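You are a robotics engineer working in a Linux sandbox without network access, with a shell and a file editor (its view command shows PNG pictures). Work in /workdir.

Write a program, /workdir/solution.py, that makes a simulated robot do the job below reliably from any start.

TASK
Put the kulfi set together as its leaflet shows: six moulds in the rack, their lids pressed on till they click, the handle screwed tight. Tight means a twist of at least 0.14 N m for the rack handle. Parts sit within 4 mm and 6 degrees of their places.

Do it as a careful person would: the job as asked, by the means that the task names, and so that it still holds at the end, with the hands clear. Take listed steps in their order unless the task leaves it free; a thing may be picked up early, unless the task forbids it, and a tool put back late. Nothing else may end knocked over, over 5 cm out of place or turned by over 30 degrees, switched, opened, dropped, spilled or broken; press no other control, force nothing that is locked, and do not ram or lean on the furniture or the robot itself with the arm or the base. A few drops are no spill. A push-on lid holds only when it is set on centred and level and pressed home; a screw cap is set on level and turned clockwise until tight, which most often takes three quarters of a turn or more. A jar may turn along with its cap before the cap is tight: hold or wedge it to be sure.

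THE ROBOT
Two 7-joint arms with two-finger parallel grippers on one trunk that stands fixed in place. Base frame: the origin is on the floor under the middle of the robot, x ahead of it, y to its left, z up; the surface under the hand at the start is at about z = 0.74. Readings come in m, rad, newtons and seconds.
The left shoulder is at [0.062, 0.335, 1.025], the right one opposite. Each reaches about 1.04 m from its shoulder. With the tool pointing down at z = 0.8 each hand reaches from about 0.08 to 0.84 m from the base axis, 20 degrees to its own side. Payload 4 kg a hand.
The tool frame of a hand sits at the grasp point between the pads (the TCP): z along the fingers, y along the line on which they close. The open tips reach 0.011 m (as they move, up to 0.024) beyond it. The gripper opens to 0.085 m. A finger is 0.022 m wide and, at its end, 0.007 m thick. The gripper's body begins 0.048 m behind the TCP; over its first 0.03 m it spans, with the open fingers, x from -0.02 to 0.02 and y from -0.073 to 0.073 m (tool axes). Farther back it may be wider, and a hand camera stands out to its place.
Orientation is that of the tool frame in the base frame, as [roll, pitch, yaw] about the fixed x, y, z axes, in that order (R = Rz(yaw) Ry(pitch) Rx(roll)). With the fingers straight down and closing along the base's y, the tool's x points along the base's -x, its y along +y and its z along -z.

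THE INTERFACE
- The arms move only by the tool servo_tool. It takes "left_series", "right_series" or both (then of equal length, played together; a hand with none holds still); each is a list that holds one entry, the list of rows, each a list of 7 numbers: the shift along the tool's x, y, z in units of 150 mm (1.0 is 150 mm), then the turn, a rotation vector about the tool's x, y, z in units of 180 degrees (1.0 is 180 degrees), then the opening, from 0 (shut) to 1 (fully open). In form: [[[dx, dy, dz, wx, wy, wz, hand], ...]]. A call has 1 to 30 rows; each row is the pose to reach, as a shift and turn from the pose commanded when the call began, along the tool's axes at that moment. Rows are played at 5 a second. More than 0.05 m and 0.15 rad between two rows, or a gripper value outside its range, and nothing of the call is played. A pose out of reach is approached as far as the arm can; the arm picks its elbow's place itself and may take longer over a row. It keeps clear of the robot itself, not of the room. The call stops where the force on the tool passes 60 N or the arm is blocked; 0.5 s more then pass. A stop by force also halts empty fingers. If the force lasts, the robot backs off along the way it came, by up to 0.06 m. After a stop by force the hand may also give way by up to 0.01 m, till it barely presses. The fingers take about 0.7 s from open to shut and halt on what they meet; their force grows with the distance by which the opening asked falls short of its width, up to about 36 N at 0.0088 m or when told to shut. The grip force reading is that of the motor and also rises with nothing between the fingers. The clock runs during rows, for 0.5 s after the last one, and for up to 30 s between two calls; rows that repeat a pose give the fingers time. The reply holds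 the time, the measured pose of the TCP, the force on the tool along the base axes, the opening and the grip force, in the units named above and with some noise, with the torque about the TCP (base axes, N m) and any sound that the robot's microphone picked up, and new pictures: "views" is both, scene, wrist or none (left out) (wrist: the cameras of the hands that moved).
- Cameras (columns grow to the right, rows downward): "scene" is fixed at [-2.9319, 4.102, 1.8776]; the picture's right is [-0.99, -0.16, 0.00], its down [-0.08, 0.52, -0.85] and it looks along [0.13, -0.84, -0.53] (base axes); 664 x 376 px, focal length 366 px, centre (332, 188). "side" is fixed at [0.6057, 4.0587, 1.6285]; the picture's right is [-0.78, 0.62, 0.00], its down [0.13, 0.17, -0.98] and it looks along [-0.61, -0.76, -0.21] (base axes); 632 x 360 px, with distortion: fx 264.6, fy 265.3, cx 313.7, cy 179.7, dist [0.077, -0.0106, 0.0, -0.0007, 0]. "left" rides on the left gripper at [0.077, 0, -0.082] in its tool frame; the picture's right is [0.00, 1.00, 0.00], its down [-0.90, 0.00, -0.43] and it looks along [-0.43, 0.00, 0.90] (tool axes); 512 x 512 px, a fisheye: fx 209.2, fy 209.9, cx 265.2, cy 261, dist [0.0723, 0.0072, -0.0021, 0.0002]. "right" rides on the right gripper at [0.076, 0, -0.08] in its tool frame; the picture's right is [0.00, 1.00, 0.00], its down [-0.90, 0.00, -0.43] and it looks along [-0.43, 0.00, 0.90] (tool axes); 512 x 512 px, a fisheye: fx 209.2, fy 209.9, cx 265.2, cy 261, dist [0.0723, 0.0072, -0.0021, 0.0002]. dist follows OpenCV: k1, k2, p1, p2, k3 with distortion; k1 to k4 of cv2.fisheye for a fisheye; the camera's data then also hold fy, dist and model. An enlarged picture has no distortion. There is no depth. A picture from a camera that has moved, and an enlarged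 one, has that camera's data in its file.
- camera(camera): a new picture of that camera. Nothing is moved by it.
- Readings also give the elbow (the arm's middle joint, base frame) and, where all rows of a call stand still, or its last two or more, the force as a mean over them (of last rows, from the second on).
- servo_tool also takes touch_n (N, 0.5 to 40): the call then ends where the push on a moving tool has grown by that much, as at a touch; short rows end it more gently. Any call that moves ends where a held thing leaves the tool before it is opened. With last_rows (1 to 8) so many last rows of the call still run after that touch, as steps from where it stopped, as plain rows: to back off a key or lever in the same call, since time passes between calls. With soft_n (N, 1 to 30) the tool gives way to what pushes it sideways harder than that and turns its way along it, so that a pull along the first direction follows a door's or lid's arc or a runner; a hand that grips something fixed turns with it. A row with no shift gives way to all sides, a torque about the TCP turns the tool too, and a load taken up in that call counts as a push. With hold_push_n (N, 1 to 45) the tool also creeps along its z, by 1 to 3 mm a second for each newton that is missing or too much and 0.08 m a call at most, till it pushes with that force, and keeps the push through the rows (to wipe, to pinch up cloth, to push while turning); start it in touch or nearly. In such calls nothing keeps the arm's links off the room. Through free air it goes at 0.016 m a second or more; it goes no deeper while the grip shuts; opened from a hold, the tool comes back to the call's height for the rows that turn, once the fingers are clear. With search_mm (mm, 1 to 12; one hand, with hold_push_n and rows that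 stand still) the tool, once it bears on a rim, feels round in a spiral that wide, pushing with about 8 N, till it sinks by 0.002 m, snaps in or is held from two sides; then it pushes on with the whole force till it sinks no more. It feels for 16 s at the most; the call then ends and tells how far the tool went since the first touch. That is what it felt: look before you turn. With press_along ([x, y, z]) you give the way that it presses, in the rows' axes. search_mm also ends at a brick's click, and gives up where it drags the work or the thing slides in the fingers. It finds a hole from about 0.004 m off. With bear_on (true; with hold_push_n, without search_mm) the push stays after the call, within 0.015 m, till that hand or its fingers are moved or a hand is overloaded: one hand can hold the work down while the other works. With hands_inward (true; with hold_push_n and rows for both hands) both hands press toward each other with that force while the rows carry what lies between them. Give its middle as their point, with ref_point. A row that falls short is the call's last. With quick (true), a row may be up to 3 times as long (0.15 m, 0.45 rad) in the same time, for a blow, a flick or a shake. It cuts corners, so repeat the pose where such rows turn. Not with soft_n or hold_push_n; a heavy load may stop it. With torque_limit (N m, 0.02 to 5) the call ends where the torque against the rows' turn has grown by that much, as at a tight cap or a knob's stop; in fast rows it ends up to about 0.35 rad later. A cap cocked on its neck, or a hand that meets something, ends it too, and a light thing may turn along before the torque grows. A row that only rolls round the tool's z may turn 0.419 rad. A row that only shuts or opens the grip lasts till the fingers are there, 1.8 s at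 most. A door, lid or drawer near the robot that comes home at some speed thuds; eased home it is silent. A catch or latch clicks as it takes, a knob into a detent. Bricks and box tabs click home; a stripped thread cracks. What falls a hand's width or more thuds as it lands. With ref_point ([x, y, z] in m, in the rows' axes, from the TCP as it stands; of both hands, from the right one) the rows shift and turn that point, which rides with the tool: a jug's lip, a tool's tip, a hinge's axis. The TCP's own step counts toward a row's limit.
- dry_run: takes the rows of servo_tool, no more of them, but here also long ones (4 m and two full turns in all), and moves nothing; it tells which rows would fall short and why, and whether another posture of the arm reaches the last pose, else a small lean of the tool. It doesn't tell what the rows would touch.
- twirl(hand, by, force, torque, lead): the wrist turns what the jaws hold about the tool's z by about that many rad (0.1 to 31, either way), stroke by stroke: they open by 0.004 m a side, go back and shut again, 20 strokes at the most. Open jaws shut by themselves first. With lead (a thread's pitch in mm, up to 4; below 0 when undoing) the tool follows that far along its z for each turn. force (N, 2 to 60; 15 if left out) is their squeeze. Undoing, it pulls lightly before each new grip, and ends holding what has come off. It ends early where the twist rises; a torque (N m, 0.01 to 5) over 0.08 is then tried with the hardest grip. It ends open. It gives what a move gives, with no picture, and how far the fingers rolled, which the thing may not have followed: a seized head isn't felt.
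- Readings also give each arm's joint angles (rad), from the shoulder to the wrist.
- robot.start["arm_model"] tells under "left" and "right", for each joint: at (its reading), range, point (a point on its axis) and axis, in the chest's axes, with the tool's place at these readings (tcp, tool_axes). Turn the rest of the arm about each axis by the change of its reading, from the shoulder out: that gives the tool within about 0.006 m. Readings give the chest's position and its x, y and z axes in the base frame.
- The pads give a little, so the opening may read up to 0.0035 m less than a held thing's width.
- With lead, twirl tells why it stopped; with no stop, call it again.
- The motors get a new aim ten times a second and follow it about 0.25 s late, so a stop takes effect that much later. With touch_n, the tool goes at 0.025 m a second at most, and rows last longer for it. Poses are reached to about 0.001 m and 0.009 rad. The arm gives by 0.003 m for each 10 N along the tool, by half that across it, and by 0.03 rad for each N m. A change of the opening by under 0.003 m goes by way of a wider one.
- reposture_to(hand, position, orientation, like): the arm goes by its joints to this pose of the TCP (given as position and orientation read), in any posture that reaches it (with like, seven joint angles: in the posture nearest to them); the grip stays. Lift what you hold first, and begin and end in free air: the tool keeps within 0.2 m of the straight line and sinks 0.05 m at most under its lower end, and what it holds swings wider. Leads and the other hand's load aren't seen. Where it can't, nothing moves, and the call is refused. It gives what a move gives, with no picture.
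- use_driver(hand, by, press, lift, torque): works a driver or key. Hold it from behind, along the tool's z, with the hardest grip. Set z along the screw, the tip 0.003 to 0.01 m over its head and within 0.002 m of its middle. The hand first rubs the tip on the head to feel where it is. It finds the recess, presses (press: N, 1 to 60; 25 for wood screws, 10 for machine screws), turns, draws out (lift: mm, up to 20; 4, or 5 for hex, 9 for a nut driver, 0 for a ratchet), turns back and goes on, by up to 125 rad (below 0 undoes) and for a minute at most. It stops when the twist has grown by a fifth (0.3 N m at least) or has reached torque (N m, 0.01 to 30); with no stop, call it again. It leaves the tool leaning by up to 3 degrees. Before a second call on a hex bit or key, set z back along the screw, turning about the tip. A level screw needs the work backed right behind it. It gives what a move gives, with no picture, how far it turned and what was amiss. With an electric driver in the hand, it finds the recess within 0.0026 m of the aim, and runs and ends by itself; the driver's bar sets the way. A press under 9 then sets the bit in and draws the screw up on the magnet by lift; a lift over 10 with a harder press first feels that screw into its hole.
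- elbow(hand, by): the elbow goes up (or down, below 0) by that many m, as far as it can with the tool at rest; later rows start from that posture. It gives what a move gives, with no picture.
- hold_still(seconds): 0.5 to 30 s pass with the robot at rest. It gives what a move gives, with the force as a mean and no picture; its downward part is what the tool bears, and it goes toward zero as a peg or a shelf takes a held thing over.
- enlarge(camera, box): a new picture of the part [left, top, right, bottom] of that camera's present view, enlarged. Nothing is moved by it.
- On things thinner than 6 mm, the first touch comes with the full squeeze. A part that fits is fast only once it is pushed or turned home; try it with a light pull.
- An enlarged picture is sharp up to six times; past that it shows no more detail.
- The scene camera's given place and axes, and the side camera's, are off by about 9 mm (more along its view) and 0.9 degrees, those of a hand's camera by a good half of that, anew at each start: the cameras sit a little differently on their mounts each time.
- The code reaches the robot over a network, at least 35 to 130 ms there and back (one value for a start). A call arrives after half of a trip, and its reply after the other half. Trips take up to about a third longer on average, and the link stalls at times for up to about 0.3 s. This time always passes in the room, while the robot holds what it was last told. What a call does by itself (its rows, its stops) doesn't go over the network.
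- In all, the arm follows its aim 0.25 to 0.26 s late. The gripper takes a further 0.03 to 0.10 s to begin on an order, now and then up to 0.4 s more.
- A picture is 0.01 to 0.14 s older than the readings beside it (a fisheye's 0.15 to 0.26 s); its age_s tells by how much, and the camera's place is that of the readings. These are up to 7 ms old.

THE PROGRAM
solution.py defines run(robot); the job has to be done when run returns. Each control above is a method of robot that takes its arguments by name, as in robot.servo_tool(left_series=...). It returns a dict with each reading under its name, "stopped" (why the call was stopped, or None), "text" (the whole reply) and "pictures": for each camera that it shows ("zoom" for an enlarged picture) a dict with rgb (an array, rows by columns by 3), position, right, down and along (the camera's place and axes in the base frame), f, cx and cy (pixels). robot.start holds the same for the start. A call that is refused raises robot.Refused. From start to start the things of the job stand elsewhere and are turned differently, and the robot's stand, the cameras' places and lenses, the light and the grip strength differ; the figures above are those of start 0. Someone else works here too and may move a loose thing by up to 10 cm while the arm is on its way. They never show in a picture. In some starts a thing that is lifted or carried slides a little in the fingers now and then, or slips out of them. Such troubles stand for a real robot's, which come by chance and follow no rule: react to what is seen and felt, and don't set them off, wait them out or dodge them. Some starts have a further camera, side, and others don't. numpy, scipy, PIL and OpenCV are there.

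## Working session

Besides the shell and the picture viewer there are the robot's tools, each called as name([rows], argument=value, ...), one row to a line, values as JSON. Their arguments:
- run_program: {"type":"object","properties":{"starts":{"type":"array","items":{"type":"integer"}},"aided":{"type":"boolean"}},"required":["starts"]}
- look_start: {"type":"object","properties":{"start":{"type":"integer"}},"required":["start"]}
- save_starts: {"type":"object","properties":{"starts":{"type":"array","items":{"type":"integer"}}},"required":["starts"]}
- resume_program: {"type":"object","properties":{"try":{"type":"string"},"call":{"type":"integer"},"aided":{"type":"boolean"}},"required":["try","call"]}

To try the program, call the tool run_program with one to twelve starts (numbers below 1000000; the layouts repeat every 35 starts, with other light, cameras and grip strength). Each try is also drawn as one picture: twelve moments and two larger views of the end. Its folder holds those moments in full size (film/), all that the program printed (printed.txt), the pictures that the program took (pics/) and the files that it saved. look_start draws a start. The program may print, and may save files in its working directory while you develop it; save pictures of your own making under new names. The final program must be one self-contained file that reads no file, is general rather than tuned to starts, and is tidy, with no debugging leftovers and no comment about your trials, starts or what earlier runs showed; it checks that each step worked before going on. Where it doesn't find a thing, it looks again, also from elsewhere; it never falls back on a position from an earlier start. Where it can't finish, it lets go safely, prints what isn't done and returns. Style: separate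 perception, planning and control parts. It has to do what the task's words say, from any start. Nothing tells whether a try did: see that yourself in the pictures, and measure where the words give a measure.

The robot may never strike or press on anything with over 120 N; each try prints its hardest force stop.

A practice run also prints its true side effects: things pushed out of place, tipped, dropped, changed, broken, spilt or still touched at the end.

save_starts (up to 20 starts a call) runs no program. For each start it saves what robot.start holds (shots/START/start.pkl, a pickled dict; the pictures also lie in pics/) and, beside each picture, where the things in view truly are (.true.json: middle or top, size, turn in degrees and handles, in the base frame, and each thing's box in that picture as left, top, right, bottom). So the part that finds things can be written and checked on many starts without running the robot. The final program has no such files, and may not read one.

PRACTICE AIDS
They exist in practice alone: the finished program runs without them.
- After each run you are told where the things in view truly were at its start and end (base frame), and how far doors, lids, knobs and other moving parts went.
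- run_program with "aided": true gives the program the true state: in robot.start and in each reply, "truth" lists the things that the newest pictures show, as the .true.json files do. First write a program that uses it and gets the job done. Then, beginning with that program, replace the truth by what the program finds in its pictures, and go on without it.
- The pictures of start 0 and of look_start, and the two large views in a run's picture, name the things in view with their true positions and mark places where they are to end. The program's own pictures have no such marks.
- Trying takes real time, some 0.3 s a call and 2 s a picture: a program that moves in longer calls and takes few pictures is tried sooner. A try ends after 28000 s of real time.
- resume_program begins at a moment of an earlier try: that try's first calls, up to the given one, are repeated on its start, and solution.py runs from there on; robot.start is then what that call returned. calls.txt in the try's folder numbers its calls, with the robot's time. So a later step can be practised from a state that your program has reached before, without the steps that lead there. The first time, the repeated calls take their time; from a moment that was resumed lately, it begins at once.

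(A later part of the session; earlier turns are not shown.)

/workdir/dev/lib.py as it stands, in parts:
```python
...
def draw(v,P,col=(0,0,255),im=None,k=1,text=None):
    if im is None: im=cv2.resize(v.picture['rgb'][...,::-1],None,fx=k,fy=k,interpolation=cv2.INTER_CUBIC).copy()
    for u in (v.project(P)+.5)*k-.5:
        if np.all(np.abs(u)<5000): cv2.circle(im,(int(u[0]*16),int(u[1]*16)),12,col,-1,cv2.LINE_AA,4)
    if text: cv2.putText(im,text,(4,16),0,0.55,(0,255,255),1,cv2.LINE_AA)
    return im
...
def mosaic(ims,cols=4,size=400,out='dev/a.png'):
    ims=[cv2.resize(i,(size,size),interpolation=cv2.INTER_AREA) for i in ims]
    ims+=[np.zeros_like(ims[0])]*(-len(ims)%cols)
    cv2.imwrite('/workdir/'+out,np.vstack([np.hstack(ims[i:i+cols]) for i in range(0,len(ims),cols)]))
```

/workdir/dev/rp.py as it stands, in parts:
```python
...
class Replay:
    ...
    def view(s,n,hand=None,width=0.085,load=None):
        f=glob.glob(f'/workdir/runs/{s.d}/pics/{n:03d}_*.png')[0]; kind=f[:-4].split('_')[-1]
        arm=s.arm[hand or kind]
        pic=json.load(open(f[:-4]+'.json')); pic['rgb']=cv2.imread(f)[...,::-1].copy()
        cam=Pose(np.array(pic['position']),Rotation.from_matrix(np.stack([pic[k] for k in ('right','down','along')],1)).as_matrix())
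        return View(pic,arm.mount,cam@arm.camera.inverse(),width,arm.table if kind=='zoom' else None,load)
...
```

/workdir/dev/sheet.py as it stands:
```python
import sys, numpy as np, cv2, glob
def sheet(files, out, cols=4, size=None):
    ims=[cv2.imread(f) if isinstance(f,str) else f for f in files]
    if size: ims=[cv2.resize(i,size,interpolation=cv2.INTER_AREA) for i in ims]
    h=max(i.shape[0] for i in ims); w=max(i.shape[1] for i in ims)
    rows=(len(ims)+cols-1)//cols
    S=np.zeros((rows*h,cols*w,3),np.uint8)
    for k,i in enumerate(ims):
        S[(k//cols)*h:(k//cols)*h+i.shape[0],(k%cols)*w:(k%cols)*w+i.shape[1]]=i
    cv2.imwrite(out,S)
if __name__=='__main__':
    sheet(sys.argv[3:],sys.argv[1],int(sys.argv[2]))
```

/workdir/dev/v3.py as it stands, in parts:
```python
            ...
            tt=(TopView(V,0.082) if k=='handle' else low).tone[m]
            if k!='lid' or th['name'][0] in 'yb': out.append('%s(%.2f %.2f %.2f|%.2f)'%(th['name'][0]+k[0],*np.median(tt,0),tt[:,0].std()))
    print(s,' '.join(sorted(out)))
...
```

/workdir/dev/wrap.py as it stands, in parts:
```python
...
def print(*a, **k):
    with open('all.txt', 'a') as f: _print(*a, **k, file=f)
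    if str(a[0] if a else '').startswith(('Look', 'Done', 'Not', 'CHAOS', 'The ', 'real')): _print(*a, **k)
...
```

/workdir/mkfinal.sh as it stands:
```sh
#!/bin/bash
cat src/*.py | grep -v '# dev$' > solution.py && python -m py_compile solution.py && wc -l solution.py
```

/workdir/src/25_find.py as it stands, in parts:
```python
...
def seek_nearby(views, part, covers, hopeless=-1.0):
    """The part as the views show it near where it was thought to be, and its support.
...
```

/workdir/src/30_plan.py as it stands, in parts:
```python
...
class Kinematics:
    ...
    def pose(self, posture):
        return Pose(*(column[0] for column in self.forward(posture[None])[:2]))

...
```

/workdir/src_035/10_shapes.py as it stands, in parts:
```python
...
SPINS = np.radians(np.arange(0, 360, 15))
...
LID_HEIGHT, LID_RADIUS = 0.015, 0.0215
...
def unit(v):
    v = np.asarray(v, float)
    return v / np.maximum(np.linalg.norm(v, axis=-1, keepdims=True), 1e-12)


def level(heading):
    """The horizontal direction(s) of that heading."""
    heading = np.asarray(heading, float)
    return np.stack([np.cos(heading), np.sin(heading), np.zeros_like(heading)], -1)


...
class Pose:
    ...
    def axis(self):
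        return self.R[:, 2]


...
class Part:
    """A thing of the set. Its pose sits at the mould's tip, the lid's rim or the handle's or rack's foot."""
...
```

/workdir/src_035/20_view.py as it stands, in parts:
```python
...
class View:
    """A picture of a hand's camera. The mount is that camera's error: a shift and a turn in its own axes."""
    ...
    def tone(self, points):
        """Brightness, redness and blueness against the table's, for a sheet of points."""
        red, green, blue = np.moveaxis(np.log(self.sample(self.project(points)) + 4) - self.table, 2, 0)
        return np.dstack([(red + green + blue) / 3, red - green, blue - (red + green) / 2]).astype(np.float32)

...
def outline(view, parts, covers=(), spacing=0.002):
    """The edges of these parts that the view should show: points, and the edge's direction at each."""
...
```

run_program(starts=[1,5,11,17,22,27], aided=true)

```text
start 1: the program ran to its end; ended at 461 s after 190 calls; force stops 0; side effects: none; picture: runs/038_start1/film.png
truly, at the start (base frame, m): kulfi rack middle [0.574, -0.186, 0.773], turned -80.0 degrees; kulfi mould middle [0.519, -0.016, 0.752], turned 162.0 degrees; kulfi mould middle [0.51, -0.384, 0.752], turned -42.0 degrees; kulfi mould middle [0.726, -0.134, 0.752], turned 134.0 degrees; kulfi mould middle [0.604, -0.368, 0.752], turned -24.0 degrees; kulfi mould middle [0.607, -0.021, 0.752], turned 118.0 degrees; kulfi mould middle [0.732, -0.382, 0.752], turned -9.0 degrees; green mould lid middle [0.394, 0.056, 0.747], turned -120.0 degrees; yellow mould lid middle [0.643, -0.477, 0.747], turned 154.0 degrees; pink mould lid middle [0.533, 0.099, 0.747], turned -96.0 degrees; green mould lid middle [0.36, -0.459, 0.747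], turned -118.0 degrees; yellow mould lid middle [0.696, 0.091, 0.747], turned 13.0 degrees; pink mould lid middle [0.751, -0.256, 0.747], turned -89.0 degrees; rack handle middle [0.657, 0.184, 0.783], turned 71.0 degrees; kulfi leaflet middle [0.917, -0.21, 0.873], turned -89.0 degrees; pan support middle [0.595, 0.33, 0.766], turned -90.0 degrees
truly, at the end (base frame, m): kulfi rack middle [0.574, -0.186, 0.773], turned -80.0 degrees; kulfi mould middle [0.519, -0.016, 0.752], turned 162.0 degrees; kulfi mould middle [0.51, -0.384, 0.752], turned -42.0 degrees; kulfi mould middle [0.726, -0.134, 0.752], turned 134.0 degrees; kulfi mould middle [0.604, -0.368, 0.752], turned -24.0 degrees; kulfi mould middle [0.607, -0.021, 0.752], turned 118.0 degrees; kulfi mould middle [0.732, -0.382, 0.752], turned -9.0 degrees; green mould lid middle [0.394, 0.056, 0.747], turned -120.0 degrees; yellow mould lid middle [0.643, -0.477, 0.747], turned 154.0 degrees; pink mould lid middle [0.533, 0.099, 0.747], turned -96.0 degrees; green mould lid middle [0.399, -0.1, 0.747], turned -55.0 degrees; yellow mould lid middle [0.722, 0.037, 0.747], turned 10.0 degrees; pink mould lid middle [0.381, -0.239, 0.747], turned 127.0 degrees; rack handle middle [0.657, 0.184, 0.783], turned 71.0 degrees; pan support middle [0.595, 0.33, 0.766], turned -90.0 degrees
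   rack quality 0.63 [np.float64(0.82)]
   mount right [-1.31189203  2.72227565 -4.17748541  0.55423419 -4.81096795  1.21211651] [ 0.57451942 -0.18531528  0.74      ] 0.888334640096137
   mount left [ 1.29123811 -2.09825762 -6.91743368  5.84465517  0.14601272  2.26226057] [ 0.57434995 -0.18550114  0.74      ] 0.8314106408367884
   rack quality 0.72 [np.float64(0.89), np.float64(0.82), np.float64(0.89)]
   survey -0.5399999999999998 [ 0.5754167  -0.18594775  0.74      ] [('green lid', [0.36, -0.457, 0.747]), ('mould', [0.607, -0.02, 0.752]), ('yellow lid', [0.642, -0.477, 0.747]), ('green lid', [0.395, 0.056, 0.747]), ('yellow lid', [0.697, 0.092, 0.747]), ('handle', [0.658, 0.184, 0.783]), ('mould', [0.52, -0.016, 0.752]), ('mould', [0.51, -0.384, 0.752]), ('pink lid', [0.533, 0.1, 0.747]), ('mould', [0.727, -0.133, 0.752]), ('mould', [0.604, -0.367, 0.752]), ('mould', [0.731, -0.382, 0.752]), ('pink lid', [0.75, -0.256, 0.747])] 124
right picks green lid at [ 0.36  -0.457  0.747] slant -45 tilt 0.0 cost 2.27
   part 0.8 [ 0.9 -1.   0. ]
   load 0.81 [ 0.  -0.4  1.2] [ 0.3 -0.3 -0.3]
CHAOS face green lid 2.58 -0.74
CHAOS face green lid 2.35 0.75
right picks green lid at [ 0.4   -0.1    0.762] slant 0 tilt 0.0 cost 2.98 spare 0.0075 0.0 0.0
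   part 0.85 [2.1 1.5 0. ]
   load 0.93 [0.1 0.1 0.1] [0.4 0.  1.2]
CHAOS endwise 0.015
   put down at [ 0.38  -0.171  0.774] 10.6
left picks green lid at [ 0.38  -0.18   0.762] slant 45 tilt -0.0 cost 2.18
   part 0.82 [ 2.2 -0.5  0. ]
   load 0.82 [-0.7 -0.2 -0.4] [0.  0.2 0. ]
CHAOS regrip 0.0429 True
   put down at [ 0.404 -0.093  0.76 ] 5.33
right picks yellow lid at [0.697 0.092 0.747] slant -45 tilt 0.0 cost 2.15
   part 0.88 [-1. -0.  0.]
CHAOS mishap Mishap("the right fingers shut to 0.000 m, which doesn't fit the yellow lid")
right picks pink lid at [ 0.75  -0.256  0.747] slant -45 tilt 0.0 cost 2.16
   part 0.75 [ 1.2 -0.   0. ]
   load 0.88 [ 0.9 -0.4  0.5] [ 0.3  0.1 -0.3]
CHAOS face pink lid 2.62 -0.74
CHAOS face pink lid 2.39 0.74
right picks pink lid at [ 0.38  -0.24   0.762] slant 0 tilt -0.0 cost 2.74 spare 0.0075 0.0 0.0
   part 0.64 [-0.3 -2.6  0. ]
   load 0.79 [-0.3 -1.   0.3] [ 0.4 -0.   1.3]
CHAOS endwise 0.0144
   put down at [ 0.426 -0.298  0.776] 10.73
right picks pink lid at [ 0.42  -0.3    0.762] slant 45 tilt -0.0 cost 1.99
   part 0.74 [-11.3  -0.2   0. ]
   load 0.88 [-0.3 -0.4  1.4] [ 0.1 -0.1  0.1]
CHAOS regrip 0.0421 True
   put down at [ 0.382 -0.23   0.761] 5.74
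cases 4

start 5: the program ran to its end; ended at 590 s after 245 calls; force stops 0; side effects: none; picture: runs/038_start5/film.png
truly, at the start (base frame, m): kulfi rack middle [0.62, -0.173, 0.773], turned -88.0 degrees; kulfi mould middle [0.449, -0.014, 0.752], turned 175.0 degrees; kulfi mould middle [0.485, -0.38, 0.752], turned -32.0 degrees; kulfi mould middle [0.575, 0.018, 0.752], turned 153.0 degrees; kulfi mould middle [0.6, -0.361, 0.752], turned 7.0 degrees; kulfi mould middle [0.66, -0.009, 0.752], turned 169.0 degrees; kulfi mould middle [0.692, -0.399, 0.752], turned -10.0 degrees; green mould lid middle [0.67, 0.086, 0.747], turned 169.0 degrees; yellow mould lid middle [0.763, -0.319, 0.747], turned -6.0 degrees; pink mould lid middle [0.773, -0.118, 0.747], turned 76.0 degrees; green mould lid middle [0.423, -0.18, 0.747], turned 34.0 degrees; yellow mould lid middle [0.487, 0.076, 0.747], turned -5.0 degrees; pink mould lid middle [0.618, -0.485, 0.747], turned 92.0 degrees; rack handle middle [0.399, -0.383, 0.783], turned 46.0 degrees; crown cover middle [0.715, 0.205, 0.747], turned -90.0 degrees; pan support middle [0.595, 0.33, 0.766], turned -90.0 degrees
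truly, at the end (base frame, m): kulfi rack middle [0.62, -0.173, 0.773], turned -88.0 degrees; kulfi mould middle [0.449, -0.014, 0.752], turned 175.0 degrees; kulfi mould middle [0.485, -0.38, 0.752], turned -32.0 degrees; kulfi mould middle [0.575, 0.018, 0.752], turned 153.0 degrees; kulfi mould middle [0.6, -0.361, 0.752], turned 7.0 degrees; kulfi mould middle [0.66, -0.009, 0.752], turned 169.0 degrees; kulfi mould middle [0.692, -0.399, 0.752], turned -10.0 degrees; green mould lid middle [0.67, 0.086, 0.747], turned 169.0 degrees; yellow mould lid middle [0.763, -0.319, 0.747], turned -6.0 degrees; pink mould lid middle [0.773, -0.118, 0.747], turned 76.0 degrees; green mould lid middle [0.419, -0.158, 0.747], turned 0.0 degrees; yellow mould lid middle [0.38, -0.28, 0.747], turned 161.0 degrees; pink mould lid middle [0.381, 0.121, 0.747], turned -77.0 degrees; rack handle middle [0.399, -0.383, 0.783], turned 46.0 degrees; pan support middle [0.595, 0.33, 0.766], turned -90.0 degrees; crown cover middle [0.715, 0.205, 0.747], turned -90.0 degrees
61961511 -0.1724259   0.74      ] [('handle', [0.399, -0.383, 0.783]), ('green lid', [0.669, 0.086, 0.747]), ('mould', [0.45, -0.014, 0.752]), ('pink lid', [0.618, -0.484, 0.747]), ('mould', [0.575, 0.018, 0.752]), ('yellow lid', [0.763, -0.319, 0.747]), ('green lid', [0.424, -0.18, 0.747]), ('mould', [0.486, -0.379, 0.752]), ('mould', [0.66, -0.01, 0.752]), ('yellow lid', [0.487, 0.076, 0.747]), ('mould', [0.691, -0.399, 0.752]), ('mould', [0.601, -0.362, 0.752]), ('pink lid', [0.774, -0.118, 0.747])] 56
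right picks green lid at [ 0.424 -0.18   0.747] slant -45 tilt 0.0 cost 2.2
   part 0.88 [-0.3 -0.4  0. ]
   load 0.9 [ 0.4 -0.1  0.4] [ 0.1  0.4 -0.1]
CHAOS face green lid 2.63 -0.74
CHAOS face green lid 2.39 0.75
right picks green lid at [ 0.42  -0.16   0.762] slant 0 tilt 0.0 cost 3.0 spare 0.0075 0.0 0.0
   part 0.85 [-3.4  1.7  0. ]
   load 0.9 [1.1 0.1 0.7] [0.1 0.  1.5]
CHAOS endwise 0.0141
   put down at [ 0.42  -0.154  0.777] 10.56
left picks green lid at [ 0.42  -0.16   0.762] slant 45 tilt -0.0 cost 2.12
   part 0.78 [0.8 0.  0. ]
   load 0.85 [-1.2  0.3  0.6] [0.2 0.  0.2]
CHAOS regrip 0.0427 True
   put down at [ 0.425 -0.152  0.761] 5.43
left picks yellow lid at [0.487 0.076 0.747] slant -45 tilt 0.0 cost 2.47
   part 0.83 [ 0.1 -0.2  0. ]
   load 0.88 [-0.4  0.1 -0.4] [-0.4 -0.1  0.4]
CHAOS face yellow lid 2.53 -0.75
CHAOS face yellow lid 2.38 0.75
left picks yellow lid at [0.38  0.12  0.762] slant 28 tilt 0.0 cost 3.07 spare 0.0075 0.0 0.0
   part 0.86 [0.1 0.7 0. ]
   load 0.9 [-1.4  0.1  0.4] [-0.2  0.   1.1]
CHAOS endwise 0.0143
   put down at [0.388 0.119 0.775] 10.78
left picks yellow lid at [0.38  0.12  0.762] slant 45 tilt -0.0 cost 1.84
   part 0.79 [2.9 0.8 0. ]
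   load 0.87 [-0.3 -0.2  0.5] [ 0.  -0.3  0. ]
CHAOS regrip 0.042 True
   put down at [ 0.384 -0.272  0.76 ] 5.89
right picks pink lid at [ 0.618 -0.484  0.747] slant -45 tilt 0.0 cost 2.37
   part 0.83 [ 0.  -1.4  0. ]
   load 0.89 [ 0.1 -0.  -0.1] [-0.1  0.2  0.1]
CHAOS face pink lid 4.28 -0.56
CHAOS face pink lid 2.43 0.74
right picks pink lid at [0.38  0.12  0.762] slant 10 tilt -0.0 cost 2.76 spare 0.0075 0.0 0.0
   part 0.89 [-0.3 -0.   0. ]
   load 0.91 [-0.6 -0.2  0.6] [ 0.7 -0.   1.4]
CHAOS endwise 0.0144
   put down at [0.388 0.119 0.775] 10.96
left picks pink lid at [0.38  0.12  0.762] slant 45 tilt -0.0 cost 1.77
   part 0.79 [19.4 -2.5  0. ]
   load 0.84 [-1.4 -0.3  0.7] [ 0.2 -0.2  0.2]
CHAOS regrip 0.0427 True
   put down at [0.386 0.126 0.761] 6.19
cases 6

start 11: the program ran to its end; ended at 475 s after 202 calls; force stops 0; side effects: none; picture: runs/038_start11/film.png
truly, at the start (base frame, m): kulfi rack middle [0.577, -0.138, 0.773], turned -92.0 degrees; kulfi mould middle [0.52, 0.058, 0.752], turned 169.0 degrees; kulfi mould middle [0.432, -0.203, 0.752], turned -19.0 degrees; kulfi mould middle [0.607, 0.021, 0.752], turned 143.0 degrees; kulfi mould middle [0.585, -0.317, 0.752], turned -41.0 degrees; kulfi mould middle [0.721, -0.048, 0.752], turned 153.0 degrees; kulfi mould middle [0.725, -0.3, 0.752], turned -52.0 degrees; green mould lid middle [0.798, 0.117, 0.747], turned 102.0 degrees; yellow mould lid middle [0.804, -0.432, 0.747], turned -24.0 degrees; pink mould lid middle [0.805, 0.001, 0.747], turned -6.0 degrees; green mould lid middle [0.434, -0.413, 0.747], turned 38.0 degrees; yellow mould lid middle [0.426, 0.125, 0.747], turned -152.0 degrees; pink mould lid middle [0.716, -0.404, 0.747], turned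 46.0 degrees; rack handle middle [0.404, -0.082, 0.783], turned -81.0 degrees; crown cover middle [0.715, 0.255, 0.747], turned -90.0 degrees; pan support middle [0.595, 0.38, 0.766], turned -90.0 degrees
truly, at the end (base frame, m): kulfi rack middle [0.577, -0.138, 0.773], turned -92.0 degrees; kulfi mould middle [0.52, 0.058, 0.752], turned 169.0 degrees; kulfi mould middle [0.432, -0.203, 0.752], turned -19.0 degrees; kulfi mould middle [0.607, 0.021, 0.752], turned 143.0 degrees; kulfi mould middle [0.585, -0.317, 0.752], turned -41.0 degrees; kulfi mould middle [0.721, -0.048, 0.752], turned 153.0 degrees; kulfi mould middle [0.725, -0.3, 0.752], turned -52.0 degrees; green mould lid middle [0.798, 0.117, 0.747], turned 102.0 degrees; yellow mould lid middle [0.804, -0.432, 0.747], turned -24.0 degrees; pink mould lid middle [0.459, -0.02, 0.747], turned -97.0 degrees; green mould lid middle [0.38, 0.02, 0.747], turned 9.0 degrees; yellow mould lid middle [0.399, 0.119, 0.762], turned 75.0 degrees; pink mould lid middle [0.716, -0.404, 0.747], turned 46.0 degrees; rack handle middle [0.404, -0.082, 0.783], turned -81.0 degrees; crown cover middle [0.715, 0.255, 0.747], turned -90.0 degrees; pan support middle [0.595, 0.38, 0.766], turned -90.0 degrees
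.56479709 -6.99271539  0.44505151 -9.62951863] [ 0.57693639 -0.1372769   0.74      ] 0.8729732796139367
   mount left [ -1.44318997   4.20647267  -2.031635     5.32477541 -11.27048289
  -8.50983541] [ 0.57686162 -0.13748235  0.74      ] 0.8509447525436771
   rack quality 0.59 [np.float64(0.85), np.float64(0.86), np.float64(0.85)]
   survey -0.49199999999999977 [ 0.57681253 -0.13725696  0.74      ] [('handle', [0.404, -0.082, 0.783]), ('green lid', [0.798, 0.116, 0.747]), ('green lid', [0.435, -0.412, 0.747]), ('mould', [0.52, 0.059, 0.752]), ('mould', [0.721, -0.048, 0.752]), ('yellow lid', [0.805, -0.432, 0.747]), ('mould', [0.584, -0.316, 0.752]), ('mould', [0.607, 0.022, 0.752]), ('pink lid', [0.805, 0.002, 0.747]), ('yellow lid', [0.426, 0.125, 0.747]), ('mould', [0.726, -0.3, 0.752]), ('pink lid', [0.715, -0.403, 0.747]), ('mould', [0.426, -0.212, 0.752])] 50
right picks green lid at [ 0.435 -0.412  0.747] slant -45 tilt 0.0 cost 2.2
   part 0.8 [-0.5 -0.9  0. ]
   load 0.88 [ 0.2 -0.4  2.3] [ 0.4 -0.1 -0.4]
CHAOS face green lid 2.85 -0.75
CHAOS face green lid 2.45 0.75
right picks green lid at [0.38  0.02  0.762] slant 0 tilt -0.0 cost 2.95 spare 0.0075 0.0 0.0
   part 0.87 [-0.2 -1.1  0. ]
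   load 0.91 [-1.7 -0.4  0.4] [ 0.8 -0.   1.5]
CHAOS endwise 0.0142
   put down at [0.385 0.014 0.775] 11.67
left picks green lid at [0.38  0.02  0.762] slant 45 tilt -0.0 cost 2.13
   part 0.85 [0.1 2.7 0. ]
   load 0.89 [ 0.7  0.1 -0.6] [0.  0.1 0. ]
CHAOS regrip 0.0428 True
   put down at [0.387 0.026 0.759] 6.33
right picks yellow lid at [0.426 0.125 0.747] slant -45 tilt 0.0 cost 2.14
   part 0.85 [-0.5 -0.2  0. ]
   load 0.91 [-0.   0.2  1.2] [-0.  -0.5  0. ]
CHAOS mishap Mishap('the right arm has no free way')
right picks pink lid at [0.805 0.002 0.747] slant -45 tilt 0.0 cost 2.22
   part 0.89 [0.3 0.1 0. ]
   load 0.92 [ 0.8  0.1 -0.4] [ 0.   0.1 -0. ]
CHAOS face pink lid 4.14 -0.57
CHAOS face pink lid 2.41 0.75
right picks pink lid at [ 0.5   -0.3    0.762] slant 0 tilt 0.0 cost 2.72 spare 0.0075 0.0 0.0
   part 0.84 [1.3 1.3 0. ]
   load 0.84 [1.2 0.1 1.4] [0.2 0.  1.5]
CHAOS endwise 0.0141
   put down at [ 0.499 -0.301  0.779] 14.46
right picks pink lid at [ 0.5   -0.3    0.762] slant 45 tilt -0.0 cost 2.56
   part 0.86 [-14.5 -16.8   0. ]
   load 0.89 [0.3 0.2 1.4] [0.1 0.1 0.1]
CHAOS regrip 0.0427 True
   refused [ 0.5   0.49 -0.34  2.28  1.35  0.97  0.5 ] [ 1.03  0.75 -0.34  1.71  1.05  1.27 -2.47]
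   put down at [ 0.451 -0.015  0.76 ] 8.83
cases 4

start 17: the program ran to its end; ended at 574 s after 246 calls; force stops 0; side effects: none; picture: runs/038_start17/film.png
truly, at the start (base frame, m): kulfi rack middle [0.628, -0.121, 0.773], turned -84.0 degrees; kulfi mould middle [0.527, 0.051, 0.752], turned 149.0 degrees; kulfi mould middle [0.53, -0.35, 0.752], turned -46.0 degrees; kulfi mould middle [0.604, 0.091, 0.752], turned 139.0 degrees; kulfi mould middle [0.612, -0.279, 0.752], turned -24.0 degrees; kulfi mould middle [0.772, -0.073, 0.752], turned 161.0 degrees; kulfi mould middle [0.717, -0.287, 0.752], turned -15.0 degrees; green mould lid middle [0.422, 0.081, 0.747], turned 33.0 degrees; yellow mould lid middle [0.623, -0.442, 0.747], turned -142.0 degrees; pink mould lid middle [0.652, 0.213, 0.747], turned 101.0 degrees; green mould lid middle [0.449, -0.287, 0.747], turned -159.0 degrees; yellow mould lid middle [0.73, 0.135, 0.747], turned 57.0 degrees; pink mould lid middle [0.338, -0.3, 0.747], turned 77.0 degrees; pan support middle [0.595, 0.38, 0.766], turned -90.0 degrees; crown cover middle [0.715, 0.255, 0.747], turned -90.0 degrees
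truly, at the end (base frame, m): kulfi rack middle [0.628, -0.121, 0.773], turned -84.0 degrees; kulfi mould middle [0.527, 0.051, 0.752], turned 149.0 degrees; kulfi mould middle [0.53, -0.35, 0.752], turned -46.0 degrees; kulfi mould middle [0.604, 0.091, 0.752], turned 139.0 degrees; kulfi mould middle [0.612, -0.279, 0.752], turned -24.0 degrees; kulfi mould middle [0.772, -0.073, 0.752], turned 161.0 degrees; kulfi mould middle [0.717, -0.287, 0.752], turned -15.0 degrees; green mould lid middle [0.422, 0.081, 0.747], turned 33.0 degrees; yellow mould lid middle [0.46, -0.218, 0.747], turned -90.0 degrees; pink mould lid middle [0.652, 0.213, 0.747], turned 101.0 degrees; green mould lid middle [0.439, -0.079, 0.747], turned 113.0 degrees; yellow mould lid middle [0.73, 0.135, 0.747], turned 57.0 degrees; pink mould lid middle [0.378, -0.3, 0.747], turned -173.0 degrees; rack handle middle [0.776, -0.187, 0.783], turned -26.0 degrees; pan support middle [0.595, 0.38, 0.766], turned -90.0 degrees
8 [ 0.62761314 -0.12070696  0.74      ] [('handle', [0.776, -0.187, 0.783]), ('yellow lid', [0.623, -0.442, 0.747]), ('pink lid', [0.651, 0.213, 0.747]), ('mould', [0.527, 0.052, 0.752]), ('pink lid', [0.338, -0.3, 0.747]), ('mould', [0.53, -0.349, 0.752]), ('yellow lid', [0.73, 0.134, 0.747]), ('mould', [0.717, -0.287, 0.752]), ('green lid', [0.45, -0.287, 0.747]), ('mould', [0.603, 0.092, 0.752]), ('green lid', [0.422, 0.079, 0.747]), ('mould', [0.612, -0.279, 0.752]), ('mould', [0.772, -0.073, 0.752])] 106
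right picks green lid at [ 0.45  -0.287  0.747] slant -45 tilt 0.0 cost 2.24
   part 0.88 [-0.7 -1.2  0. ]
   load 0.89 [ 0.2 -0.6 -0.5] [-0.2  0.1  0.2]
CHAOS face green lid 2.22 -0.78
CHAOS face green lid 2.24 0.77
right picks green lid at [ 0.44  -0.08   0.762] slant 0 tilt -0.0 cost 2.94 spare 0.0075 0.0 0.0
   part 0.88 [ 3.8 -0.7  0. ]
   load 0.91 [-0.9 -0.8  1.5] [ 0.4 -0.   1.2]
CHAOS endwise 0.0145
   put down at [ 0.387 -0.049  0.774] 10.44
left picks green lid at [ 0.38  -0.04   0.762] slant 45 tilt -0.0 cost 2.02
   part 0.88 [ 1.2 -1.9  0. ]
   load 0.84 [-0.7 -0.2  0.9] [-0.  0. -0.]
CHAOS regrip 0.0428 True
   put down at [ 0.445 -0.072  0.761] 5.34
right picks yellow lid at [ 0.623 -0.442  0.747] slant -45 tilt 0.0 cost 2.14
   part 0.83 [-0.3 -0.7  0. ]
   load 0.87 [-1.2 -0.4 -0.2] [ 0.2 -0.1 -0.2]
CHAOS face yellow lid 3.99 -0.57
CHAOS face yellow lid 2.47 0.75
right picks yellow lid at [ 0.46  -0.22   0.762] slant 0 tilt 0.0 cost 2.62 spare 0.0075 0.0 0.0
   part 0.89 [-1.2 -0.   0. ]
   load 0.91 [-0.7 -0.2  1. ] [0.1 0.  1.5]
CHAOS endwise 0.0144
   put down at [ 0.461 -0.212  0.776] 9.55
left picks yellow lid at [ 0.46  -0.22   0.762] slant 45 tilt -0.0 cost 1.58
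   part 0.85 [1.4 0.5 0. ]
   load 0.85 [ 0.1 -0.4  0.5] [ 0.3 -0.1  0.3]
CHAOS regrip 0.043 True
   put down at [ 0.46 -0.21  0.76] 4.97
right picks pink lid at [ 0.338 -0.3    0.747] slant -45 tilt 0.0 cost 1.77
   part 0.87 [-1.1 -0.   0. ]
   load 0.92 [ 0.5 -0.6 -0.8] [ 0.1  0.1 -0.1]
CHAOS face pink lid 2.28 0.78
right picks pink lid at [ 0.38  -0.3    0.762] slant 0 tilt 0.0 cost 2.84 spare 0.0075 0.0 0.0
   part 0.9 [-1.1  0.4  0. ]
   load 0.89 [-0.8 -0.1  0.3] [0.1 0.  1.1]
CHAOS endwise 0.0145
   put down at [ 0.39  -0.299  0.773] 10.49
right picks pink lid at [ 0.38  -0.3    0.762] slant 45 tilt -0.0 cost 1.7
   part 0.83 [ 0.7 -0.9  0. ]
   load 0.92 [ 0.5 -0.5  0.3] [0.7 0.5 0.7]
CHAOS regrip 0.0427 True
   put down at [ 0.385 -0.291  0.759] 6.48
cases 5

start 22: the program ran to its end; ended at 602 s after 253 calls; force stops 0; side effects: none; picture: runs/038_start22/film.png
truly, at the start (base frame, m): kulfi rack middle [0.628, -0.112, 0.773], turned -88.0 degrees; kulfi mould middle [0.533, 0.076, 0.752], turned 156.0 degrees; kulfi mould middle [0.542, -0.338, 0.752], turned -17.0 degrees; kulfi mould middle [0.604, 0.047, 0.752], turned 166.0 degrees; kulfi mould middle [0.615, -0.292, 0.752], turned -16.0 degrees; kulfi mould middle [0.801, -0.041, 0.752], turned 127.0 degrees; kulfi mould middle [0.711, -0.322, 0.752], turned -13.0 degrees; green mould lid middle [0.481, -0.171, 0.747], turned 75.0 degrees; yellow mould lid middle [0.826, -0.161, 0.747], turned 139.0 degrees; pink mould lid middle [0.345, -0.104, 0.747], turned -20.0 degrees; green mould lid middle [0.39, -0.26, 0.747], turned -146.0 degrees; yellow mould lid middle [0.646, 0.135, 0.747], turned -105.0 degrees; pink mould lid middle [0.812, -0.241, 0.747], turned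 156.0 degrees; rack handle middle [0.731, -0.409, 0.783], turned 12.0 degrees; crown cover middle [0.715, 0.255, 0.747], turned -90.0 degrees; pan support middle [0.595, 0.38, 0.766], turned -90.0 degrees
truly, at the end (base frame, m): kulfi rack middle [0.628, -0.112, 0.773], turned -88.0 degrees; kulfi mould middle [0.533, 0.076, 0.752], turned 156.0 degrees; kulfi mould middle [0.542, -0.338, 0.752], turned -17.0 degrees; kulfi mould middle [0.604, 0.047, 0.752], turned 166.0 degrees; kulfi mould middle [0.615, -0.292, 0.752], turned -16.0 degrees; kulfi mould middle [0.801, -0.041, 0.752], turned 127.0 degrees; kulfi mould middle [0.711, -0.322, 0.752], turned -13.0 degrees; green mould lid middle [0.481, -0.171, 0.747], turned 75.0 degrees; yellow mould lid middle [0.381, -0.261, 0.747], turned 8.0 degrees; pink mould lid middle [0.375, -0.121, 0.747], turned -112.0 degrees; green mould lid middle [0.419, 0.002, 0.747], turned 161.0 degrees; yellow mould lid middle [0.646, 0.135, 0.747], turned -105.0 degrees; pink mould lid middle [0.812, -0.241, 0.747], turned 156.0 degrees; rack handle middle [0.731, -0.409, 0.783], turned 12.0 degrees
77 [ 0.62863028 -0.11195642  0.74      ] [('handle', [0.732, -0.409, 0.783]), ('yellow lid', [0.647, 0.135, 0.747]), ('pink lid', [0.346, -0.104, 0.747]), ('mould', [0.604, 0.047, 0.752]), ('green lid', [0.391, -0.26, 0.747]), ('green lid', [0.481, -0.17, 0.747]), ('yellow lid', [0.826, -0.16, 0.747]), ('mould', [0.533, 0.076, 0.752]), ('mould', [0.542, -0.337, 0.752]), ('mould', [0.801, -0.04, 0.752]), ('mould', [0.615, -0.292, 0.752]), ('pink lid', [0.812, -0.241, 0.747]), ('mould', [0.712, -0.322, 0.752])] 46
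right picks green lid at [ 0.391 -0.26   0.747] slant -45 tilt 0.0 cost 2.25
   part 0.87 [-1.  -0.4  0. ]
   load 0.9 [ 0.4  0.1 -0.1] [ 0.3  0.3 -0.3]
CHAOS face green lid 2.2 -0.77
CHAOS face green lid 2.25 0.77
right picks green lid at [0.42  0.    0.762] slant 0 tilt -0.0 cost 2.95 spare 0.0075 0.0 0.0
   part 0.86 [-3.  -3.2  0. ]
   load 0.9 [-0.3 -0.2 -0.3] [ 0.3 -0.   1.6]
CHAOS endwise 0.0146
   put down at [0.386 0.053 0.773] 10.56
left picks green lid at [0.38  0.06  0.762] slant 45 tilt -0.0 cost 2.02
   part 0.87 [ 2.2 -0.4  0. ]
   load 0.88 [ 0.9 -0.3  0. ] [0.2 0.4 0.2]
CHAOS regrip 0.0425 True
   put down at [0.425 0.009 0.759] 5.56
right picks yellow lid at [ 0.826 -0.16   0.747] slant -45 tilt 0.0 cost 2.17
   part 0.79 [ 1.3 -0.1  0. ]
   load 0.89 [ 0.6 -0.2  0.3] [-0.1  0.3  0.1]
CHAOS face yellow lid 5.53 -0.43
CHAOS face yellow lid 2.54 0.74
right picks yellow lid at [ 0.38  -0.26   0.762] slant 0 tilt 0.0 cost 2.76 spare 0.0075 0.0 0.0
   part 0.88 [-0.5  2.5  0. ]
   load 0.9 [0.8 0.  1.6] [0.1 0.  1.3]
CHAOS endwise 0.0143
   put down at [0.37  0.122 0.775] 9.96
left picks yellow lid at [0.38  0.12  0.762] slant 45 tilt -0.0 cost 1.49
   part 0.74 [-0.2  0.3  0. ]
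   load 0.91 [ 0.  -0.5 -0.4] [0.2 0.3 0.2]
CHAOS regrip 0.0423 True
   put down at [ 0.384 -0.252  0.759] 5.25
right picks pink lid at [ 0.346 -0.104  0.747] slant -45 tilt 0.0 cost 1.82
   part 0.84 [-0.5 -0.6  0. ]
   load 0.91 [ 0.6 -0.1  0.4] [ 0.4  0.  -0.4]
CHAOS face pink lid 4.41 -0.58
CHAOS face pink lid 2.24 0.77
left picks pink lid at [0.38  0.12  0.762] slant 10 tilt 0.0 cost 2.74 spare 0.0075 0.0 0.0
   part 0.9 [2.  0.7 0. ]
   load 0.7 [-0.4  0.8  2.3] [1.  0.  2.1]
CHAOS endwise 0.0149
   put down at [0.389 0.118 0.776] 10.19
left picks pink lid at [0.38  0.12  0.762] slant 45 tilt -0.0 cost 1.87
   part 0.81 [1.8 1.5 0. ]
   load 0.89 [ 0.7 -0.2  0.8] [ 0.2 -0.   0.2]
CHAOS regrip 0.0428 True
   put down at [ 0.385 -0.111  0.76 ] 5.56
cases 6

start 27: the program ran to its end; ended at 478 s after 207 calls; force stops 0; side effects: none; picture: runs/038_start27/film.png
truly, at the start (base frame, m): kulfi rack middle [0.735, -0.119, 0.773], turned -91.0 degrees; kulfi mould middle [0.486, 0.06, 0.752], turned 173.0 degrees; kulfi mould middle [0.501, -0.305, 0.752], turned -22.0 degrees; kulfi mould middle [0.578, 0.083, 0.752], turned 147.0 degrees; kulfi mould middle [0.599, -0.28, 0.752], turned -8.0 degrees; kulfi mould middle [0.744, 0.065, 0.752], turned 130.0 degrees; kulfi mould middle [0.692, -0.295, 0.752], turned -54.0 degrees; green mould lid middle [0.457, -0.112, 0.747], turned 90.0 degrees; yellow mould lid middle [0.806, -0.421, 0.747], turned 113.0 degrees; pink mould lid middle [0.504, 0.21, 0.747], turned -180.0 degrees; green mould lid middle [0.475, -0.188, 0.747], turned 29.0 degrees; yellow mould lid middle [0.593, 0.211, 0.747], turned -96.0 degrees; pink mould lid middle [0.555, -0.137, 0.747], turned -129.0 degrees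; rack handle middle [0.735, 0.188, 0.783], turned -140.0 degrees; pan support middle [0.595, 0.38, 0.766], turned -90.0 degrees; crown cover middle [0.715, 0.255, 0.747], turned -90.0 degrees
truly, at the end (base frame, m): kulfi rack middle [0.735, -0.119, 0.773], turned -91.0 degrees; kulfi mould middle [0.486, 0.06, 0.752], turned 173.0 degrees; kulfi mould middle [0.501, -0.305, 0.752], turned -22.0 degrees; kulfi mould middle [0.578, 0.083, 0.752], turned 147.0 degrees; kulfi mould middle [0.599, -0.28, 0.752], turned -8.0 degrees; kulfi mould middle [0.744, 0.065, 0.752], turned 130.0 degrees; kulfi mould middle [0.692, -0.295, 0.752], turned -54.0 degrees; green mould lid middle [0.397, -0.059, 0.747], turned 21.0 degrees; yellow mould lid middle [0.379, -0.28, 0.747], turned 90.0 degrees; pink mould lid middle [0.416, -0.019, 0.747], turned 60.0 degrees; green mould lid middle [0.475, -0.188, 0.747], turned 29.0 degrees; yellow mould lid middle [0.593, 0.211, 0.747], turned -96.0 degrees; pink mould lid middle [0.555, -0.137, 0.747], turned -129.0 degrees; rack handle middle [0.735, 0.188, 0.783], turned -140.0 degrees; pan support middle [0.595, 0.38, 0.766], turned -90.0 degrees
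66), np.float64(0.26)]
   mount right [-3.12254374 -0.40040612 -4.83185539  3.05319704  9.13305586 14.11365624] [ 0.73544387 -0.11874853  0.74      ] 0.8509543437780536
   mount left [  1.67512658   3.82897875 -10.7456158   -0.15511909  -0.33748116
   5.37440586] [ 0.73529134 -0.11879158  0.74      ] 0.8311993249116375
   rack quality 0.56 [np.float64(0.82), np.float64(0.82), np.float64(0.78)]
   survey -0.49199999999999977 [ 0.73574784 -0.11810305  0.74      ] [('yellow lid', [0.593, 0.211, 0.747]), ('mould', [0.579, 0.082, 0.752]), ('green lid', [0.476, -0.189, 0.747]), ('yellow lid', [0.805, -0.422, 0.747]), ('mould', [0.502, -0.306, 0.752]), ('green lid', [0.457, -0.112, 0.747]), ('mould', [0.6, -0.28, 0.752]), ('pink lid', [0.555, -0.136, 0.747]), ('mould', [0.486, 0.059, 0.752]), ('handle', [0.737, 0.187, 0.783]), ('mould', [0.744, 0.065, 0.752]), ('pink lid', [0.504, 0.209, 0.747]), ('mould', [0.693, -0.295, 0.752])] 90
right picks green lid at [ 0.457 -0.112  0.747] slant -45 tilt 0.0 cost 2.37
   part 0.88 [-1.5  0.7  0. ]
   load 0.91 [-0.4 -0.8  0.6] [-0.1 -0.5  0.1]
CHAOS face green lid 2.35 -0.78
CHAOS face green lid 2.77 0.78
right picks green lid at [ 0.42  -0.06   0.762] slant 0 tilt 0.0 cost 3.05 spare 0.0075 0.0 0.0
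   part 0.11 [ 5.2 -5.6  0. ]
CHAOS mishap Mishap('the green lid is no longer where it was')
right picks yellow lid at [ 0.805 -0.422  0.747] slant -45 tilt 0.0 cost 2.14
   part 0.89 [ 0.9 -0.2  0. ]
   load 0.91 [-1.2 -0.9  0.3] [-0.1 -0.4  0.1]
CHAOS face yellow lid 9.01 0.01
CHAOS face yellow lid 2.12 0.78
right picks yellow lid at [ 0.38  -0.28   0.762] slant 10 tilt -0.0 cost 3.14 spare 0.0075 0.0 0.0
   part 0.88 [-3.  -0.6  0. ]
   load 0.85 [-2.1 -1.2  0.6] [ 0.  -0.   1.1]
CHAOS endwise 0.0145
   put down at [ 0.387 -0.278  0.776] 10.72
right picks yellow lid at [ 0.38  -0.28   0.762] slant 45 tilt -0.0 cost 1.88
   part 0.81 [1.5 0.4 0. ]
   load 0.85 [-1.5 -1.2  0.1] [ 0.6 -0.3  0.6]
CHAOS regrip 0.0428 True
   put down at [ 0.383 -0.272  0.761] 6.55
left picks pink lid at [0.504 0.209 0.747] slant -45 tilt 0.0 cost 2.12
   part 0.88 [0.3 0.3 0. ]
   load 0.94 [-0.5 -0.4  0.2] [-0.  -0.3  0. ]
CHAOS face pink lid 3.98 -0.56
CHAOS face pink lid 2.47 0.75
right picks pink lid at [0.38  0.06  0.762] slant 20 tilt -0.0 cost 2.88 spare 0.0075 0.0 0.0
   part 0.91 [ 2.7 -2.4  0. ]
   load 0.86 [-1.2 -1.5  1.2] [ 0.5 -0.   1.1]
CHAOS endwise 0.0144
CHAOS mishap Mishap('the pink lid slipped out of the right hand')
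cases 6
```

```bash
cd /workdir && ./mkfinal.sh; cat > dev/w17.py <<'E'
from lib import *
ims=[]
def score(view,lid):
    face = lid.middle + LID_HEIGHT / 2 * np.sign((view.eye - lid.middle) @ lid.pose.axis) * lid.pose.axis
    spokes = face + (level(SPINS) @ lid.pose.R.T)[:, None] * np.arange(0.002, 0.018, 0.001)[:, None]
    tones = view.tone(spokes)[..., 0]
    return np.median(np.ptp(tones[:, 9:], axis=1) - np.ptp(tones[:, :7], axis=1)), np.median(np.ptp(tones[:, 9:], axis=1)), np.ptp(tones[:,8:],axis=0).mean()
rows=[]
for f in sorted(glob.glob('/workdir/runs/038*/faces.pkl')):
    for (pic,m,tp,tR,w,tab),(p,R,c) in pickle.load(open(f,'rb')):
        v=View(pic,m,Pose(tp,tR),w,tab); lid=Part('lid',Pose(p,R),c)
        seen,s=seek_nearby([v],lid,[]); fa=unit(v.eye-lid.middle)@lid.pose.axis
        sc=score(v,seen); rows.append((fa,s,*sc,seen.pose.axis@lid.pose.axis))
        im=draw(v,outline(v,[seen])[0]); n=im.shape[0]; im=im[n//5:-n//5,n//5:-n//5].copy(); cv2.putText(im,'%.2f %.2f %.2f'%(fa,s,sc[0]),(4,26),0,0.9,(0,255,255),2); ims.append(im)
print(np.array(sorted(rows)).round(2))
mosaic(ims,8,190)
E
cd dev; python w17.py
```

```text
2180 solution.py
[[-0.78  0.91  0.58  0.67  1.59  1.  ]
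 [-0.78  0.35  0.38  0.46  0.95  0.99]
 [-0.77  0.9   0.61  0.79  1.64  1.  ]
 [-0.75  0.91  0.61  0.78  1.54  1.  ]
 [-0.75  0.83  0.44  0.87  1.5   1.  ]
 [-0.74  0.82  0.54  0.85  1.24  1.  ]
 [-0.74  0.62  0.99  1.01  1.67  1.  ]
 [-0.74  0.82  0.48  0.91  1.3   1.  ]
 [-0.58  0.84 -0.02  0.37  1.11  1.  ]
 [-0.57  0.87  0.06  0.43  1.16  1.  ]
 [-0.57  0.9   0.01  0.32  0.97  1.  ]
 [-0.56  0.77  0.06  0.48  1.2   1.  ]
 [-0.56  0.82  0.02  0.44  1.2   1.  ]
 [-0.43  0.76 -0.27  0.24  0.89  1.  ]
 [ 0.01  0.86  0.01  0.05  0.21  1.  ]
 [ 0.74  0.85 -0.34  0.03  0.19  1.  ]
 [ 0.74  0.62 -0.33  0.03  0.26  1.  ]
 [ 0.74  0.88 -0.29  0.04  0.24  1.  ]
 [ 0.75  0.85 -0.24  0.06  0.37  1.  ]
 [ 0.75  0.88 -0.45  0.04  0.14  1.  ]
 [ 0.75  0.89 -0.34  0.04  0.21  1.  ]
 [ 0.75  0.84 -0.49  0.04  0.25  1.  ]
 [ 0.75  0.84 -0.36  0.05  0.29  1.  ]
 [ 0.75  0.88 -0.3   0.06  0.36  1.  ]
 [ 0.75  0.81 -0.39  0.05  0.29  1.  ]
 [ 0.77  0.84 -0.42  0.05  0.24  1.  ]
 [ 0.77  0.83 -0.53  0.03  0.28  1.  ]
 [ 0.77  0.85 -0.55  0.04  0.38  1.  ]
 [ 0.78  0.09  0.    0.01  1.55  1.  ]
 [ 0.78  0.86 -0.25  0.06  0.36  1.  ]
 [ 0.78  0.79 -0.25  0.05  0.31  1.  ]]
```

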